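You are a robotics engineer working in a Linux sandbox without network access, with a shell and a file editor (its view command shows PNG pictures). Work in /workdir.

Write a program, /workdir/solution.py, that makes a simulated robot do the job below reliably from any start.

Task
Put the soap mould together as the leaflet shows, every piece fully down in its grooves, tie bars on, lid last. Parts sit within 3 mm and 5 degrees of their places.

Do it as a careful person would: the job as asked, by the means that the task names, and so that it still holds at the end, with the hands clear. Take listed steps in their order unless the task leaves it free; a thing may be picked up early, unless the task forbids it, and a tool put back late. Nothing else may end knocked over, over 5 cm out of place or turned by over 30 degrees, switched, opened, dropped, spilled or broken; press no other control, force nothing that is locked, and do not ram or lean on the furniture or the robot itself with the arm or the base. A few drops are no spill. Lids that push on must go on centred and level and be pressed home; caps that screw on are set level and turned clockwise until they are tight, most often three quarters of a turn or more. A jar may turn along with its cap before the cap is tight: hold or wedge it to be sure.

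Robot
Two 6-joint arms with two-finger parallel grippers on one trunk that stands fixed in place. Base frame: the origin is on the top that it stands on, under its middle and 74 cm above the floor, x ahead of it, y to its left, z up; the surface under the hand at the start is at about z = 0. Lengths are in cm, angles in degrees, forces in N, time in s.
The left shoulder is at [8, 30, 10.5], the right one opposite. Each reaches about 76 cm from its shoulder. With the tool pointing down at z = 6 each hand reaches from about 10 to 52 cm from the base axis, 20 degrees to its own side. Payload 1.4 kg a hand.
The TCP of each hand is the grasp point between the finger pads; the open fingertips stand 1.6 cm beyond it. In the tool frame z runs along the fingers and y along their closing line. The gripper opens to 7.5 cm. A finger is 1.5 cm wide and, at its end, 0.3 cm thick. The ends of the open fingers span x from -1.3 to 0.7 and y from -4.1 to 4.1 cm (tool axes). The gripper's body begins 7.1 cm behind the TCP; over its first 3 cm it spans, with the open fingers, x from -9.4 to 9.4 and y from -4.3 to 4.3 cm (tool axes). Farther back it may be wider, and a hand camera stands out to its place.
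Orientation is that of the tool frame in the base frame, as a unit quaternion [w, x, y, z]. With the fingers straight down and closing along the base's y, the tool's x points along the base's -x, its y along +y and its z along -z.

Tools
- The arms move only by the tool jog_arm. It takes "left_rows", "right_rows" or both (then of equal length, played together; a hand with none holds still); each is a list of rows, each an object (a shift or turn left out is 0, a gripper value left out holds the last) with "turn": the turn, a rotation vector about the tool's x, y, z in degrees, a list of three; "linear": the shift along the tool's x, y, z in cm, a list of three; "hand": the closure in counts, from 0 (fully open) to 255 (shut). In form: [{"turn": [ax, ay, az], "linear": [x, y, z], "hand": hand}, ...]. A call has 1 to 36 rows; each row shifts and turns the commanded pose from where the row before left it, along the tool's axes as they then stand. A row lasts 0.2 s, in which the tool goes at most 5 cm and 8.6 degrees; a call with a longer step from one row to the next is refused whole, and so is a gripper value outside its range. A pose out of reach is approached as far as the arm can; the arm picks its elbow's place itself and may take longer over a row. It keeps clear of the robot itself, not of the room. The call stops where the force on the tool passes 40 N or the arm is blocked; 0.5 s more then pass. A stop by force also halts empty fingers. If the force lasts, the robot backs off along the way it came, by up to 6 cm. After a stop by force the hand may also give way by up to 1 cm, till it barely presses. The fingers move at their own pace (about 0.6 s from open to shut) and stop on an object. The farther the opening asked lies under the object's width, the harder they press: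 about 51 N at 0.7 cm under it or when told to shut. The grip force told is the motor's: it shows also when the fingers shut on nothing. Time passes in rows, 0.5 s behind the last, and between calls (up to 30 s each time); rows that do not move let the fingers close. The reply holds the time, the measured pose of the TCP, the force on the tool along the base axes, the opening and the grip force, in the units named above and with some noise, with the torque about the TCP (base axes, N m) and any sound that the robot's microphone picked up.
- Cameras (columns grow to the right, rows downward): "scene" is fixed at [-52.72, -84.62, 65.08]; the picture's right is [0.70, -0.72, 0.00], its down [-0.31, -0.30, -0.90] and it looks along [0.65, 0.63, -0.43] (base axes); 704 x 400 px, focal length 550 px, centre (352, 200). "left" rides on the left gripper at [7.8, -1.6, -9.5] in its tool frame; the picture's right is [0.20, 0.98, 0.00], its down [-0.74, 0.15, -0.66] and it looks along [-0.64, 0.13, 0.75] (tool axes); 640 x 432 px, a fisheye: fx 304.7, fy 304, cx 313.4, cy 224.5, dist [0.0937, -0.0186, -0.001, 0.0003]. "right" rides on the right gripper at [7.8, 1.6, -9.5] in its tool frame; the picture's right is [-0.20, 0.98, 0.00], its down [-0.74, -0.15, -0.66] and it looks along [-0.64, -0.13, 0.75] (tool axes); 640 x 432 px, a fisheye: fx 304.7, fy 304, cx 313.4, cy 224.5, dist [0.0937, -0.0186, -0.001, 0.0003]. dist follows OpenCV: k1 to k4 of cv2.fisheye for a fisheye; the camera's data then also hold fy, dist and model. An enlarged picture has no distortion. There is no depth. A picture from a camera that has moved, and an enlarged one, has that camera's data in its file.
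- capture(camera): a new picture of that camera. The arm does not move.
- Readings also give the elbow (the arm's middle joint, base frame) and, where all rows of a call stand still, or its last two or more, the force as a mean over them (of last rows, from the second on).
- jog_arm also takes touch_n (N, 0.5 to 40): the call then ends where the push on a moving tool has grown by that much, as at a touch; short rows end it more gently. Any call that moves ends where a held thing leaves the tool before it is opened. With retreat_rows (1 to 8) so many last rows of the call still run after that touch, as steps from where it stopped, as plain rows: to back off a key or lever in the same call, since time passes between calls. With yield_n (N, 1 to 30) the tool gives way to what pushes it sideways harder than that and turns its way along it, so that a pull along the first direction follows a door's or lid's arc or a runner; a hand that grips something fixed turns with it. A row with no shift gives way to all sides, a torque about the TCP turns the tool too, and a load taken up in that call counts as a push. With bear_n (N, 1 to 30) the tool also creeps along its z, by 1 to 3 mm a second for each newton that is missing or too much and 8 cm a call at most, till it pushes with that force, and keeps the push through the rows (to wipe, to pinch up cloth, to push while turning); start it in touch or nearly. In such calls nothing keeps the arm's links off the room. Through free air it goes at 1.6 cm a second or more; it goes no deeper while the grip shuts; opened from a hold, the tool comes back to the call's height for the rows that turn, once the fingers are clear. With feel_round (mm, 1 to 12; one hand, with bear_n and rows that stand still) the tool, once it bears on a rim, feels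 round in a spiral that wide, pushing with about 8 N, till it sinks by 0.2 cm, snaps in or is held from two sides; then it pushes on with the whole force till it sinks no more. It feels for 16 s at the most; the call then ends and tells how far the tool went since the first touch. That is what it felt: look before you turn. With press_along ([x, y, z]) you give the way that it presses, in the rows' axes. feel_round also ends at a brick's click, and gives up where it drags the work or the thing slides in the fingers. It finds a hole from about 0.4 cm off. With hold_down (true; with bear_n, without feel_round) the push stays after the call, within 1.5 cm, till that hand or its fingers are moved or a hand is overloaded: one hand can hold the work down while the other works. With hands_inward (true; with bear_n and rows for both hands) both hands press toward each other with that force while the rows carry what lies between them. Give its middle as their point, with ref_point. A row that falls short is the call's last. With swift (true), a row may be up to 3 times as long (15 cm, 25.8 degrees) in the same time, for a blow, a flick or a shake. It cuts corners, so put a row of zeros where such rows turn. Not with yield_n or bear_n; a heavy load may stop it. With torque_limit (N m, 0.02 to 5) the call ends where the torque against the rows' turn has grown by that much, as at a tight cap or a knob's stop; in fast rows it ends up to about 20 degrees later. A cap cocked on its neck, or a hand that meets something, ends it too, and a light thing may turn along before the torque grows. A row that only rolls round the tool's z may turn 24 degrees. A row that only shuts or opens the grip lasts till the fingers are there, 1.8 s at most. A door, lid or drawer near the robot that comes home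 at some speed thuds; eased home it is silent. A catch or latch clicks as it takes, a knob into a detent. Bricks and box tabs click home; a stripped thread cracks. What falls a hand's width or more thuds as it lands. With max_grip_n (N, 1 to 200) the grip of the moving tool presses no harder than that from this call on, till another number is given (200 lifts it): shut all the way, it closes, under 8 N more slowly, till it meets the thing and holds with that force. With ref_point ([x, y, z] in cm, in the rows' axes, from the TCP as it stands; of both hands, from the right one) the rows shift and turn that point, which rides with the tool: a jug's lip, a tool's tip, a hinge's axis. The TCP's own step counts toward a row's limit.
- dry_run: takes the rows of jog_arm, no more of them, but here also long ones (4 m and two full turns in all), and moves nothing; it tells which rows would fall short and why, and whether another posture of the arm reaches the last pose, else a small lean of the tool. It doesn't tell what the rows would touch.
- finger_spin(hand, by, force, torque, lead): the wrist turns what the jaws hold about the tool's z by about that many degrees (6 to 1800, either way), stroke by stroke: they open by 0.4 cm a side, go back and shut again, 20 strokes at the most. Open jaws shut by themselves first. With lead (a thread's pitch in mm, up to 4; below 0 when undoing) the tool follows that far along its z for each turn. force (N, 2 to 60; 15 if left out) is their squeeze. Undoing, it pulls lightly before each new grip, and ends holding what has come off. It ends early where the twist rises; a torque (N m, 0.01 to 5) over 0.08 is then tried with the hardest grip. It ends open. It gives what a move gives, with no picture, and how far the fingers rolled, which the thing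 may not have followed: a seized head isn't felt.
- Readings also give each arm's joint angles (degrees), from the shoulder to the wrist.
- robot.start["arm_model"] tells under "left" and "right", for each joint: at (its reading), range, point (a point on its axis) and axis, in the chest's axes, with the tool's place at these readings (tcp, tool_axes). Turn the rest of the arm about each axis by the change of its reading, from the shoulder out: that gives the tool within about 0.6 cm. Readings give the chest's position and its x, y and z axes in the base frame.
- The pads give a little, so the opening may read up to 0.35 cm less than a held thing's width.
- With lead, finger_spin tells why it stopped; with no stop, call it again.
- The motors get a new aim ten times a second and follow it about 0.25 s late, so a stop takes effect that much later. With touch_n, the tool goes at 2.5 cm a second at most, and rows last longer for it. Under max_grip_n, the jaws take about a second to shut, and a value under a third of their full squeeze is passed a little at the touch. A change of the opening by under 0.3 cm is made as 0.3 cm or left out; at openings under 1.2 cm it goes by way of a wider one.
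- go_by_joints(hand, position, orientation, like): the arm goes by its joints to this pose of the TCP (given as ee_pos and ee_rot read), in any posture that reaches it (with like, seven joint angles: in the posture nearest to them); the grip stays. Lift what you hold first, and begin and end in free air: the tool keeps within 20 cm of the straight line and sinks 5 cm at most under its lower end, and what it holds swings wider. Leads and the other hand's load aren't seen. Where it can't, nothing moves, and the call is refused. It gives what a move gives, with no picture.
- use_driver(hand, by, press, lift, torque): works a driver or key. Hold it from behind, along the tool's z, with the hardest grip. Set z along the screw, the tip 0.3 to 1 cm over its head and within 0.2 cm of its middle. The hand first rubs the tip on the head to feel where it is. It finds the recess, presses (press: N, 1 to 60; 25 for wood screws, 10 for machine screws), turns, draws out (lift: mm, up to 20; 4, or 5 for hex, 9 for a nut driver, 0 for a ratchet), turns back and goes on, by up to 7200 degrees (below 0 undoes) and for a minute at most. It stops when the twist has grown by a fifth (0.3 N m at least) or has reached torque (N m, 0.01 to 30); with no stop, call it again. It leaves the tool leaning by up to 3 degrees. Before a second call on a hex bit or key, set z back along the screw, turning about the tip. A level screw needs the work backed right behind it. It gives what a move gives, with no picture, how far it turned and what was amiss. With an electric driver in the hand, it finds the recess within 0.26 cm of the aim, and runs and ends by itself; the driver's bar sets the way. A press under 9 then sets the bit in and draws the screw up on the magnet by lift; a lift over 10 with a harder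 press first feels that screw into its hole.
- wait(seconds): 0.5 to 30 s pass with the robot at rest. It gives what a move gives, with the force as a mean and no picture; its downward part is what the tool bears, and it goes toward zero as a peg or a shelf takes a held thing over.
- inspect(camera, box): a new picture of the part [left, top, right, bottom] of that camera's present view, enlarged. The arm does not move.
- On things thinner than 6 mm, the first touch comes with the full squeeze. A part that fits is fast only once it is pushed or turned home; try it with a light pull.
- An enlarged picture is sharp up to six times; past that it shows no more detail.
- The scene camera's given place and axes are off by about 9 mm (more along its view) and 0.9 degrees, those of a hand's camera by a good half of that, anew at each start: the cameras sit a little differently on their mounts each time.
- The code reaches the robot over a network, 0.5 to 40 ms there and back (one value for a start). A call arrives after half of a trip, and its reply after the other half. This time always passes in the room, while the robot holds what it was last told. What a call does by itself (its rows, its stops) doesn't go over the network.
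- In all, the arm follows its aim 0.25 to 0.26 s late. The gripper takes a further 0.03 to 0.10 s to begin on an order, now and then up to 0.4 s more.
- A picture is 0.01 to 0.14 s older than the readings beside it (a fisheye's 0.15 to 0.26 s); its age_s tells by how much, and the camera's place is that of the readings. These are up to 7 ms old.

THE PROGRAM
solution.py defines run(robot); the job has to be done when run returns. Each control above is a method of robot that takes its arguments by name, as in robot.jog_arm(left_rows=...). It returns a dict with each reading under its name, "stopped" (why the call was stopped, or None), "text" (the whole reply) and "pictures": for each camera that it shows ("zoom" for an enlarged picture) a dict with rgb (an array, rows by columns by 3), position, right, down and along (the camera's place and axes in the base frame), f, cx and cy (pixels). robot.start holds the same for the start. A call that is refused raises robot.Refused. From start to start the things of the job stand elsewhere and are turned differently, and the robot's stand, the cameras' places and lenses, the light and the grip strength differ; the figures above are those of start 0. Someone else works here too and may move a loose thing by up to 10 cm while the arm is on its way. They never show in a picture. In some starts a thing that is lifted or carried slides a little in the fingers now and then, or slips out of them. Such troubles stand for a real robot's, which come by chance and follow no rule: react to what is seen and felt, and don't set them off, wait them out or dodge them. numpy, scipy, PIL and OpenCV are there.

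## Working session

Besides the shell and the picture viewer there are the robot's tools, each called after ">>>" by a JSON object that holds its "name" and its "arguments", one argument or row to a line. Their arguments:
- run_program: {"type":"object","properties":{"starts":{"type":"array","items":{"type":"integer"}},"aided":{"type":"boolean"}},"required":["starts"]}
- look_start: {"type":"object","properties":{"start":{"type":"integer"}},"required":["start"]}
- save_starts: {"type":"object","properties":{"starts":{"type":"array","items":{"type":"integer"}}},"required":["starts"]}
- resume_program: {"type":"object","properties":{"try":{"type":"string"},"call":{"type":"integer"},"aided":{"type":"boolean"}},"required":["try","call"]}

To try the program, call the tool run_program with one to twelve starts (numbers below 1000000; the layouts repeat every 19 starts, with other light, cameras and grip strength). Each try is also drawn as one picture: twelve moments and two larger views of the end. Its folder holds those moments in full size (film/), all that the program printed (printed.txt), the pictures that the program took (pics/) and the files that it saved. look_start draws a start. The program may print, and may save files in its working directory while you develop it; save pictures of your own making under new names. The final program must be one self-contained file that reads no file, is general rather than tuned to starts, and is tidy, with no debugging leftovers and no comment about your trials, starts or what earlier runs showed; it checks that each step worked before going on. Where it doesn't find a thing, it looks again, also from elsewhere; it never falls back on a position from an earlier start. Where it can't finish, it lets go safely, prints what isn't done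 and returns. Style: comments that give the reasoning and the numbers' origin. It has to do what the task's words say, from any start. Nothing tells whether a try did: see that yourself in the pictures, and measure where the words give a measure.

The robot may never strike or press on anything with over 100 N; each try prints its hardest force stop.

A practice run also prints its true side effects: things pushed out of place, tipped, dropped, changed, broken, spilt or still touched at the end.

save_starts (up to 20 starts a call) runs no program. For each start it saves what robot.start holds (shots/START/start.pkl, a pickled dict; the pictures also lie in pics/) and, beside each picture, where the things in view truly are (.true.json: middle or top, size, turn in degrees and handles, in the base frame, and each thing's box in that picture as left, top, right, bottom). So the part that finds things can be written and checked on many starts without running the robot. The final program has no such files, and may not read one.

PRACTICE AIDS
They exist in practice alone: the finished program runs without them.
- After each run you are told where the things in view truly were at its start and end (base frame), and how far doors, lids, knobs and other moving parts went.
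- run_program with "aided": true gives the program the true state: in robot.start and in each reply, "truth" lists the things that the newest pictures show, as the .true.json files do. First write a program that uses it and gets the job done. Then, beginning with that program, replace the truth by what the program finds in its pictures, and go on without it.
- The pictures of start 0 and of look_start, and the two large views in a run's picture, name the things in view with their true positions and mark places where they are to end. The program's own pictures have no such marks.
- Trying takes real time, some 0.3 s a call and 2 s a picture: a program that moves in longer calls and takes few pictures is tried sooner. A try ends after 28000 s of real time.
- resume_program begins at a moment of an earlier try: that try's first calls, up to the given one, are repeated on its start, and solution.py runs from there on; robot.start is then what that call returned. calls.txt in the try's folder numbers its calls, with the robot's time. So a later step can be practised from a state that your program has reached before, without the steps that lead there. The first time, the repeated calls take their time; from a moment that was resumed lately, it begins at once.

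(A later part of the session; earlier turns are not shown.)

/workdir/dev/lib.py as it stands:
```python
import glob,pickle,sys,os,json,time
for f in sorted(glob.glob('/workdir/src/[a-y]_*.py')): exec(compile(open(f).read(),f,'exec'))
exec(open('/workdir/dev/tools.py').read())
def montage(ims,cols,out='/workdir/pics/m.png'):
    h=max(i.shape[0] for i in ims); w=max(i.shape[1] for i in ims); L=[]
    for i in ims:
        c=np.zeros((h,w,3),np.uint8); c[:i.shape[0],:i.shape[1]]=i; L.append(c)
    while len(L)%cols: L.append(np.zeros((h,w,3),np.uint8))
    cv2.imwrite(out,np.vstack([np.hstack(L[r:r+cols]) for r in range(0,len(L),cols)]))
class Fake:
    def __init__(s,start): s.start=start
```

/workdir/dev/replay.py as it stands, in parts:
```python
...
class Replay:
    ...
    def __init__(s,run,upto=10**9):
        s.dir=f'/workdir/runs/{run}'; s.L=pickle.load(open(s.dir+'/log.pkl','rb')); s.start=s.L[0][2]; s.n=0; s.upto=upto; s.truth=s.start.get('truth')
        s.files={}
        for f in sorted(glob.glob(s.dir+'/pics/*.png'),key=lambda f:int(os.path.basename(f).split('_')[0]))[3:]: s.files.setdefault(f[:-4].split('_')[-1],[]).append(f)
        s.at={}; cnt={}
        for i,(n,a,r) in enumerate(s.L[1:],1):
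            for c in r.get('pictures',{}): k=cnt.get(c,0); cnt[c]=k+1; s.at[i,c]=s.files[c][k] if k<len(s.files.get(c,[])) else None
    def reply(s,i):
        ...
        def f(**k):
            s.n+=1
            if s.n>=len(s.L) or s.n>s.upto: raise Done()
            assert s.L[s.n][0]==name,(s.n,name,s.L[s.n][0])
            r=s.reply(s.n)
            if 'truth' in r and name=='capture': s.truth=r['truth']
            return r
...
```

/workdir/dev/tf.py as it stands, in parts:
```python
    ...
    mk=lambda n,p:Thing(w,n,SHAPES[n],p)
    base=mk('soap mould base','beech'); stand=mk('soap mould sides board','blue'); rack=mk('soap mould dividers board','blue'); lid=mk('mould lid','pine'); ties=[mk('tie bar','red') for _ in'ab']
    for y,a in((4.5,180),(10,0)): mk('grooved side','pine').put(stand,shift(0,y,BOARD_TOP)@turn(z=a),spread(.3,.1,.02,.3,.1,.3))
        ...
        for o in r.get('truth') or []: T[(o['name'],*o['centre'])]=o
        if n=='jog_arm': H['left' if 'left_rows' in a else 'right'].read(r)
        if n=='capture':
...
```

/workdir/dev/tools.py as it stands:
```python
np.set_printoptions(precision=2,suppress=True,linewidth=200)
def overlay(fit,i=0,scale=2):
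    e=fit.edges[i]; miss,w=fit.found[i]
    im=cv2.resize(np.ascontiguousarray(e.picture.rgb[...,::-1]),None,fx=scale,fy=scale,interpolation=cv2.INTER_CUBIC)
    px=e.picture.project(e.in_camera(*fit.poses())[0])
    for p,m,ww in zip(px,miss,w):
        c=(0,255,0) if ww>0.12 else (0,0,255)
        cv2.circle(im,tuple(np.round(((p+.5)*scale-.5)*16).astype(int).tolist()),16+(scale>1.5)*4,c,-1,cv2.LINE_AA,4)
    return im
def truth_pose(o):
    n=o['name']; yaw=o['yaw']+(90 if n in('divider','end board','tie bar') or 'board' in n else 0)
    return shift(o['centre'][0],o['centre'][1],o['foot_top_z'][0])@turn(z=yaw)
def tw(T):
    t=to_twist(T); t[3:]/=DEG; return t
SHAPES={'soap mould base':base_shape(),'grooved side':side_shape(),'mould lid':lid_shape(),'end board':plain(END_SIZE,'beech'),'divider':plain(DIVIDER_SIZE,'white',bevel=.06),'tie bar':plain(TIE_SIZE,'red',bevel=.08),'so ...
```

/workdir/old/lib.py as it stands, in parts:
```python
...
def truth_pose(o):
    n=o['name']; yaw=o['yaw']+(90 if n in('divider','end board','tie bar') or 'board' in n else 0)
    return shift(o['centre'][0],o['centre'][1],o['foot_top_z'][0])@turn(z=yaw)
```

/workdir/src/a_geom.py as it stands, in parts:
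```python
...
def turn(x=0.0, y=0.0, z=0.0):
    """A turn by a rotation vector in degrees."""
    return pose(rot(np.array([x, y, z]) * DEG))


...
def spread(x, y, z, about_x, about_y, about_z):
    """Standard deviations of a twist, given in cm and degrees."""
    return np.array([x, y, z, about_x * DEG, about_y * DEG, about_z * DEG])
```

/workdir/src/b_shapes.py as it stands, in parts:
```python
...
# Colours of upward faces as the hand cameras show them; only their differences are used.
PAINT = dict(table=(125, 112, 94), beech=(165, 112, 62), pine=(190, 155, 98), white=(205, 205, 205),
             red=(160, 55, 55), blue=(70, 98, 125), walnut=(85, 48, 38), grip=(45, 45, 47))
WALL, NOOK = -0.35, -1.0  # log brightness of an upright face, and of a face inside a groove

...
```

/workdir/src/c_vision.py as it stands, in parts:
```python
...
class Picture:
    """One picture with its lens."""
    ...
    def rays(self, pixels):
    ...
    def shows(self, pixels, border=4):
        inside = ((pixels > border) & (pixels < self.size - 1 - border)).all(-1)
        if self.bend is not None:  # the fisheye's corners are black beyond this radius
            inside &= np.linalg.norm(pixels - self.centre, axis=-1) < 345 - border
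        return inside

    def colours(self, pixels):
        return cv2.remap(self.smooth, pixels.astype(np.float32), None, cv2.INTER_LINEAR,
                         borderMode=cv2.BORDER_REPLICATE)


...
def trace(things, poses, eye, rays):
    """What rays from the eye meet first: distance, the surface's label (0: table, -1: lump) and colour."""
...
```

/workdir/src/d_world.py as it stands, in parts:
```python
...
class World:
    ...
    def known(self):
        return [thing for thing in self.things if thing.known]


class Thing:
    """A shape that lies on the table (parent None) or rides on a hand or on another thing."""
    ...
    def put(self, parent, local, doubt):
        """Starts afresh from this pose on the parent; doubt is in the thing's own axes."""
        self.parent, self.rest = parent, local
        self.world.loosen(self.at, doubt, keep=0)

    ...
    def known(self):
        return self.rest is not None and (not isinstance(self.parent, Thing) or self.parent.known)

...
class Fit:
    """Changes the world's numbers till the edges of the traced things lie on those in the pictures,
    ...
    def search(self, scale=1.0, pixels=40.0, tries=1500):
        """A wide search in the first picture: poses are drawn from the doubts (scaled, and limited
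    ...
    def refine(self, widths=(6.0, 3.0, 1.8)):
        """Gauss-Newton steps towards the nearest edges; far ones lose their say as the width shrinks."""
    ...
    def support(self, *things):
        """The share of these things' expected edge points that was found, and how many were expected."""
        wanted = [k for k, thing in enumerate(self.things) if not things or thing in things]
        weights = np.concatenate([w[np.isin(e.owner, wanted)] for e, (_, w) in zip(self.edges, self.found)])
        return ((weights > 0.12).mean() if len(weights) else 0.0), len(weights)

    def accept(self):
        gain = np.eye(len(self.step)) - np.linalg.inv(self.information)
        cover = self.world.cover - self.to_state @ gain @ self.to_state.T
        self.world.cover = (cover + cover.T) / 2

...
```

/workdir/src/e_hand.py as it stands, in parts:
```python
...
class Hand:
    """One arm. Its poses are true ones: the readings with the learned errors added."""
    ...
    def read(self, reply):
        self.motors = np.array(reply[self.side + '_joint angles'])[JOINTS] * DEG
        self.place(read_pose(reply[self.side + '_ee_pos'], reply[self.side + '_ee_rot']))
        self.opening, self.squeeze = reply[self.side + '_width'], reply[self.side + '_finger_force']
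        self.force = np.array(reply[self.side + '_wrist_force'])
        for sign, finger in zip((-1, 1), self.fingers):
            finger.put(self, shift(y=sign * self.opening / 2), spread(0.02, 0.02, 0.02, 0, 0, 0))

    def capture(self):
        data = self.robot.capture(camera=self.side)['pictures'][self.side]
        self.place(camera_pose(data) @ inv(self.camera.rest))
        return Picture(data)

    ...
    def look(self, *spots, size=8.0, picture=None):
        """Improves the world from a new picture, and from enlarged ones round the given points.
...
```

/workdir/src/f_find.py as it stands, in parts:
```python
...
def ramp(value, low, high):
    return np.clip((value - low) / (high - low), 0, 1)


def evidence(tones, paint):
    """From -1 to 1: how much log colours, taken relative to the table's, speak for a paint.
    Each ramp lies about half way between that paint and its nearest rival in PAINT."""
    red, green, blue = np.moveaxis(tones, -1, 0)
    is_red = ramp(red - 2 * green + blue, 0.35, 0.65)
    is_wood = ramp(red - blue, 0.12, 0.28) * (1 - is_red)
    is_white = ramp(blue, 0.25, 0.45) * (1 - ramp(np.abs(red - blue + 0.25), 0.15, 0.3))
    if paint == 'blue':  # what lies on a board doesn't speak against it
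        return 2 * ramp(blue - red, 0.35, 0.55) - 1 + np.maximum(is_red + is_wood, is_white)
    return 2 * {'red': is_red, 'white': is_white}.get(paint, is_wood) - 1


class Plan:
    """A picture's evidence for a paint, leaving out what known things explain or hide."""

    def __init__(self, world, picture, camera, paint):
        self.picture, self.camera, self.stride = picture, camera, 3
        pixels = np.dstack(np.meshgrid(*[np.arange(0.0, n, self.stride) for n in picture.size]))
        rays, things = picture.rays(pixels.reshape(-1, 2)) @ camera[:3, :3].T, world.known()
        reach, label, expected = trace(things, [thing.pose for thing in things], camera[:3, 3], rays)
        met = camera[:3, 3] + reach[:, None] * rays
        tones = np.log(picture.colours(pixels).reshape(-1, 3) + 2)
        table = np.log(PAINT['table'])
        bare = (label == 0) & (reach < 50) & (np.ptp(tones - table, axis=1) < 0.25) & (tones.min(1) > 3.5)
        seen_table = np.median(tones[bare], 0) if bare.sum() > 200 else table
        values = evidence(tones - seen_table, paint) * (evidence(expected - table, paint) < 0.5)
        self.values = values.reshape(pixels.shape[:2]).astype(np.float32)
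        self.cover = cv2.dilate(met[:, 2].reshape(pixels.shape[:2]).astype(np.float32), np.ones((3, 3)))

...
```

View /workdir/pics/m.png

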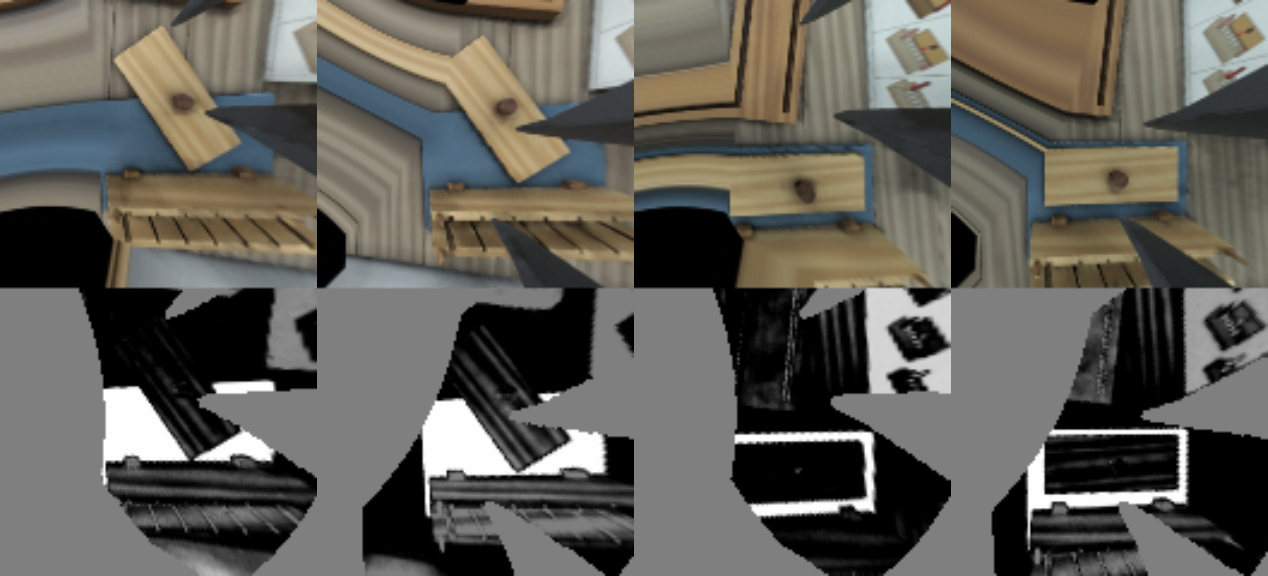

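```bash
cd /workdir/dev; cat > tf3.py <<'E'
from lib import *
from replay import Replay
for run in sorted(glob.glob('../runs/011*')):
    R=Replay(os.path.basename(run)); w=World(); H={s:Hand(w,R,s) for s in('left','right')}
    for s,h in H.items(): Fit(w,h.camera,[Picture(R.start['pictures'][s])],h.fingers).search().refine().accept()
    T={}
    for n,a,r in R.L: 
        for o in r.get('truth') or []: T[(o['name'],*o['centre'])]=o
    for o in T.values():
        if o['name'] in SHAPES: Thing(w,o['name'],SHAPES[o['name']],'x').put(None,truth_pose(o)@turn(z=180*(o['name']=='soap mould sides board')*0),spread(.1,.1,.1,.1,.1,.5))
    acc={'left':{},'right':{}}
    for i,(n,a,r) in enumerate(R.L[1:],1):
        if n=='jog_arm': H['left' if 'left_rows' in a else 'right'].read(r)
        if n=='capture':
            h=H[a['camera']]; R.n=i-1; pic=h.capture(); f=h.look(picture=pic)
            if f.support()[0]<.75: continue
            px=np.mgrid[0:640:4,0:432:4].T.reshape(-1,2).astype(float); px=px[pic.shows(px)]
            cam=h.camera.pose; rays=pic.rays(px)@cam[:3,:3].T; th=w.known()
            far,label,tone=trace(th,[t.pose for t in th],cam[:3,3],rays); P=cam[:3,3]+rays*far[:,None]
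            c=np.log(pic.colours(px[None])[0]+2); F=np.c_[c.mean(1),c[:,0]-c[:,2],c[:,0]-2*c[:,1]+c[:,2]]
            for k,v in PAINT.items():
              for nm,sh in (('',0),('W',WALL)):
                m=(np.abs(tone-np.log(v)-sh).max(1)<1e-6)&((P[:,0]<52)&(np.abs(P[:,1]-8)<50)|(k=='grip'))
                acc[h.side].setdefault(k+nm,[]).append(F[m])
    for side,A in acc.items():
        if not A: continue
        A={k:np.vstack(v) for k,v in A.items()}; t=np.median(A['table'],0)
        print(run[-2:],side[0],'T',t,' '.join('%s %.2f %.2f %.2f|'%(k[:3]+k[-1],*(np.median(v,0)-t)) for k,v in A.items() if len(v)>60 and k in('beech','pine','blue','red','walnut','white','whiteW','grip')))
print({k:(np.percentile(v,84,0)-np.percentile(v,16,0)).round(2)/2 for k,v in A.items() if len(v)>60})
E
python3 tf3.py
```

```text
21 l T [ 4.7   0.19 -0.07] beeh -0.00 0.40 -0.05| pine 0.11 0.28 -0.12| blue -0.61 -0.70 -0.05| walt -0.60 0.37 0.11| grip -0.70 -0.23 0.06|
21 r T [ 4.67  0.05 -0.11] beeh -0.21 0.41 -0.05| pine 0.17 0.29 -0.12| whie 0.60 -0.24 0.05| whiW 0.22 -0.24 0.05| redd -0.05 0.41 0.73| blue -0.11 -0.74 -0.06| grip -0.67 -0.23 0.08|
24 l T [ 4.74  0.25 -0.09] beeh -0.01 0.39 -0.05| pine 0.18 0.27 -0.12| whiW 0.22 -0.22 0.05| blue -0.55 -0.67 -0.05| walt -0.53 0.37 0.10| grip -0.65 -0.22 0.06|
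24 r T [ 4.72  0.25 -0.06] beeh -0.11 0.40 -0.05| pine 0.11 0.28 -0.12| whie 0.65 -0.27 0.04| whiW 0.25 -0.24 0.05| blue -0.07 -0.73 -0.04| grip -0.70 -0.21 0.08|
27 l T [ 4.65  0.17 -0.05] beeh -0.05 0.35 -0.01| pine 0.18 0.28 -0.12| whiW 0.25 -0.21 0.03| blue -0.19 -0.61 -0.07| walt -0.61 0.31 0.12| grip -0.69 -0.20 0.05|
27 r T [ 4.69  0.25 -0.09] beeh -0.15 0.43 -0.05| pine 0.23 0.27 -0.12| whie 0.60 -0.27 0.05| whiW 0.22 -0.23 0.05| redd -0.23 0.55 0.81| blue -0.15 -0.73 -0.05| grip -0.62 -0.20 0.08|
29 l T [ 4.76  0.16 -0.05] beeh -0.02 0.34 -0.02| pine 0.19 0.25 -0.11| blue -0.23 -0.62 -0.05| walt -0.44 0.24 0.13| grip -0.61 -0.20 0.04|
29 r T [ 4.66  0.19 -0.09] beeh -0.09 0.36 -0.02| whie 0.61 -0.23 0.04| whiW 0.26 -0.22 0.03| redd -0.07 0.55 0.79| blue 0.06 -0.65 -0.05| grip -0.60 -0.18 0.07|
30 l T [ 4.8   0.26 -0.06] beeh -0.03 0.40 -0.06| pine 0.19 0.25 -0.12| whiW 0.17 -0.22 0.04| blue -0.29 -0.67 -0.06| walt -0.64 0.39 0.10| grip -0.65 -0.23 0.05|
30 r T [ 4.83  0.28 -0.05] beeh -0.19 0.42 -0.06| pine 0.23 0.24 -0.12| whie 0.60 -0.27 0.04| whiW 0.23 -0.24 0.04| redd -0.28 0.59 0.82| blue -0.18 -0.71 -0.04| grip -0.67 -0.18 0.09|
34 l T [ 4.75  0.12 -0.1 ] beeh -0.05 0.38 -0.03| pine 0.09 0.28 -0.11| whiW 0.31 -0.21 0.03| blue -0.53 -0.59 -0.04| walt -0.53 0.26 0.12| grip -0.72 -0.20 0.05|
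34 r T [ 4.73  0.16 -0.07] beeh -0.22 0.37 -0.02| whie 0.50 -0.22 0.04| whiW 0.22 -0.21 0.03| redd -0.35 0.71 0.86| blue -0.05 -0.64 -0.05| grip -0.69 -0.16 0.07|
{'table': array([0.19, 0.02, 0.02], dtype=float32), 'beech': array([0.26, 0.08, 0.04], dtype=float32), 'beechW': array([0.24, 0.14, 0.05], dtype=float32), 'white': array([0.14, 0.03, 0.01], dtype=float32), 'whiteW': array([0.21, 0.02, 0.01], dtype=float32), 'red': array([0.12, 0.2 , 0.13], dtype=float32), 'redW': array([0.26, 0.34, 0.24], dtype=float32), 'blue': array([0.12, 0.03, 0.03], dtype=float32), 'grip': array([0.59, 0.19, 0.05], dtype=float32)}
```

```bash
cd /workdir; python3 - <<'E'
p='src/b_shapes.py'; s=open(p).read()
a=s.index('PAINT = dict'); b=s.index('WALL, NOOK')
s=s[:a]+'''PAINT = dict(table=(128, 118, 103), beech=(142, 110, 76), pine=(170, 147, 105), white=(208, 210, 212),
             red=(165, 77, 76), blue=(73, 98, 117), walnut=(87, 65, 51), grip=(58, 58, 58))
'''+s[b:]
open(p,'w').write(s)
p='src/f_find.py'; s=open(p).read()
a=s.index('def evidence'); b=s.index('class Plan')
s=s[:a]+'''def evidence(tones, paint):
    """From -1 to 1: how much log colours, taken relative to the grey fingers, speak for a paint.
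    Each ramp lies about half way between that paint and its nearest rival in PAINT."""
    red, green, blue = np.moveaxis(tones, -1, 0)
    is_red = ramp(red - 2 * green + blue, 0.22, 0.42)
    is_wood = ramp(red - blue, 0.29, 0.39) * (1 - is_red)
    is_white = ramp(green, 0.4, 0.6) * (1 - ramp(np.abs(red - blue), 0.08, 0.14))
    if paint == 'blue':  # what lies on a board doesn't speak against it
        return 2 * ramp(blue - red, 0.12, 0.28) - 1 + np.maximum(is_red + is_wood, is_white)
    return 2 * {'red': is_red, 'white': is_white}.get(paint, is_wood) - 1


'''+s[b:]
a=s.index("        table = np.log(PAINT['table'])"); b=s.index("        self.values =")
s=s[:a]+'''        grey = np.log(PAINT['grip'])
        fingers = (label > 0) & (expected == grey).all(1)  # they tell the camera's colour cast
        values = evidence(tones - np.median(tones[fingers], 0), paint) * (evidence(expected - grey, paint) < 0.5)
'''+s[b:]
open(p,'w').write(s)
E
cd dev; python3 tf.py '011*' 2>&1 | cut -c1-230
```

```text
../runs/011_start21
   2 l ['ap mould base', 'd sides board', 'mould lid'] 0.88 484 []
   4 l [] 0.95 744 []
   6 l [] 0.91 707 []
   8 r ['ividers board'] 0.93 692 []
   10 r ['tie bar'] 0.93 662 []
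   12 r [] 0.92 329 []
   14 r [] 0.93 427 []
   16 r [] 0.95 286 []
   [-3.13 -0.97 -0.02] -2.0 t0/0 [-2.25 -0.97  0.01] -1.1 t0/0 [-3.97 -1.07  0.  ] -1.4 t0/0 [-2.4  -1.05  0.29] -1.0 t1/0 [-4.22 -0.71 -0.04] -1.3 t0/0 tie bar MISSING 8s
../runs/011_start24
   2 l ['ap mould base', 'd sides board', 'mould lid'] 0.84 427 []
   4 l [] 0.94 589 []
   6 l [] 0.94 648 []
   8 r ['ividers board'] 0.91 868 []
   10 r ['tie bar', 'tie bar'] 0.98 718 []
   12 r [] 0.99 499 []
   14 r [] 0.94 541 []
   16 r [] 0.98 424 []
   [0.01 0.42 0.  ] 0.3 t0/0 [-0.29  0.61  0.  ] 0.3 t0/0 [ 0.35  0.5  -0.01] 0.5 t0/0 [-0.24  0.67  0.27] 0.1 t0/0 [0.46 0.42 0.  ] 0.5 t1/180 [0.38 0.31 0.02] 3.5 t3/0 6s
../runs/011_start27
   2 l ['ap mould base', 'mould lid'] 0.88 426 []
   4 l [] 0.93 348 []
   6 l ['d sides board'] 0.95 518 []
   8 r ['ividers board', 'tie bar'] 0.98 904 []
   10 r [] 0.95 592 []
   12 r ['tie bar'] 0.97 265 []
   14 r [] 0.90 277 []
   16 r [] 0.93 288 []
   [-0.79 -0.49 -0.02] -0.6 t0/0 [-0.13 -0.65  0.01] -0.4 t0/0 [-1.26 -0.64  0.01] -1.0 t0/0 [-0.31 -0.79  0.32] -1.2 t8/7 [-1.4  -0.71 -0.01] -0.9 t1/0 [-1.42 -0.69  0.02] -0.8 t0/0 8s
../runs/011_start29
   2 l ['ap mould base', 'mould lid'] 0.96 381 []
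   4 l ['d sides board'] 0.91 691 []
   6 l [] 0.84 600 []
   8 r ['ividers board', 'tie bar'] 0.92 728 ['mould lid']
   10 r [] 0.94 653 []
   12 r [] 0.91 332 []
   14 r ['tie bar'] 0.91 396 []
   16 r [] 0.87 320 []
   [-0.99 -0.47 -0.02] 0.6 t0/0 [-1.4  -0.47  0.01] 0.5 t0/0 [-0.73 -0.37  0.  ] 0.5 t0/0 [-1.36 -0.38  0.28] 0.9 t0/0 [-0.63 -0.32 -0.02] 0.5 t1/0 [-0.65 -0.54  0.06] 0.6 t1/180 7s
../runs/011_start30
   2 l ['ap mould base', 'mould lid'] 0.91 408 []
   4 l [] 0.96 337 []
   6 l [] 0.78 80 []
   8 r ['ividers board', 'tie bar', 'tie bar'] 0.93 907 []
   10 r [] 0.87 624 []
   12 r [] 0.97 295 []
   14 r [] 0.97 298 []
   16 r [] 0.93 342 []
   [-0.54 -0.97  0.  ] -1.2 t0/0 soap mould sides board MISSING [-1.12 -1.06 -0.  ] -0.9 t0/0 [-0.2  -1.06  0.3 ] -1.4 t11/11 [-1.14 -1.09 -0.06] -0.6 t1/0 [-1.07 -1.19 -0.05] -0.9 t2/0 7s
../runs/011_start34
   2 l ['ap mould base', 'd sides board'] 0.91 435 []
   4 l [] 0.94 331 ['soap mould sides board', 'grooved side', 'grooved side']
   6 l ['mould lid'] 0.86 217 ['soap mould sides board', 'grooved side', 'grooved side']
   8 r ['ividers board', 'tie bar'] 0.91 649 []
   10 r [] 0.84 474 []
   12 r [] 0.91 152 []
   14 r ['tie bar'] 0.92 260 []
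   16 r [] 0.88 257 []
   [ 0.55  0.36 -0.01] 0.0 t0/0 [5.39 5.41 0.  ] 89.9 t0/0 [0.25 0.33 0.01] -0.4 t0/0 [0.69 0.14 0.38] -0.8 t1/0 [ 0.31  0.22 -0.06] 0.1 t1/0 [0.2  0.35 0.54] 0.1 t3/0 8s
```

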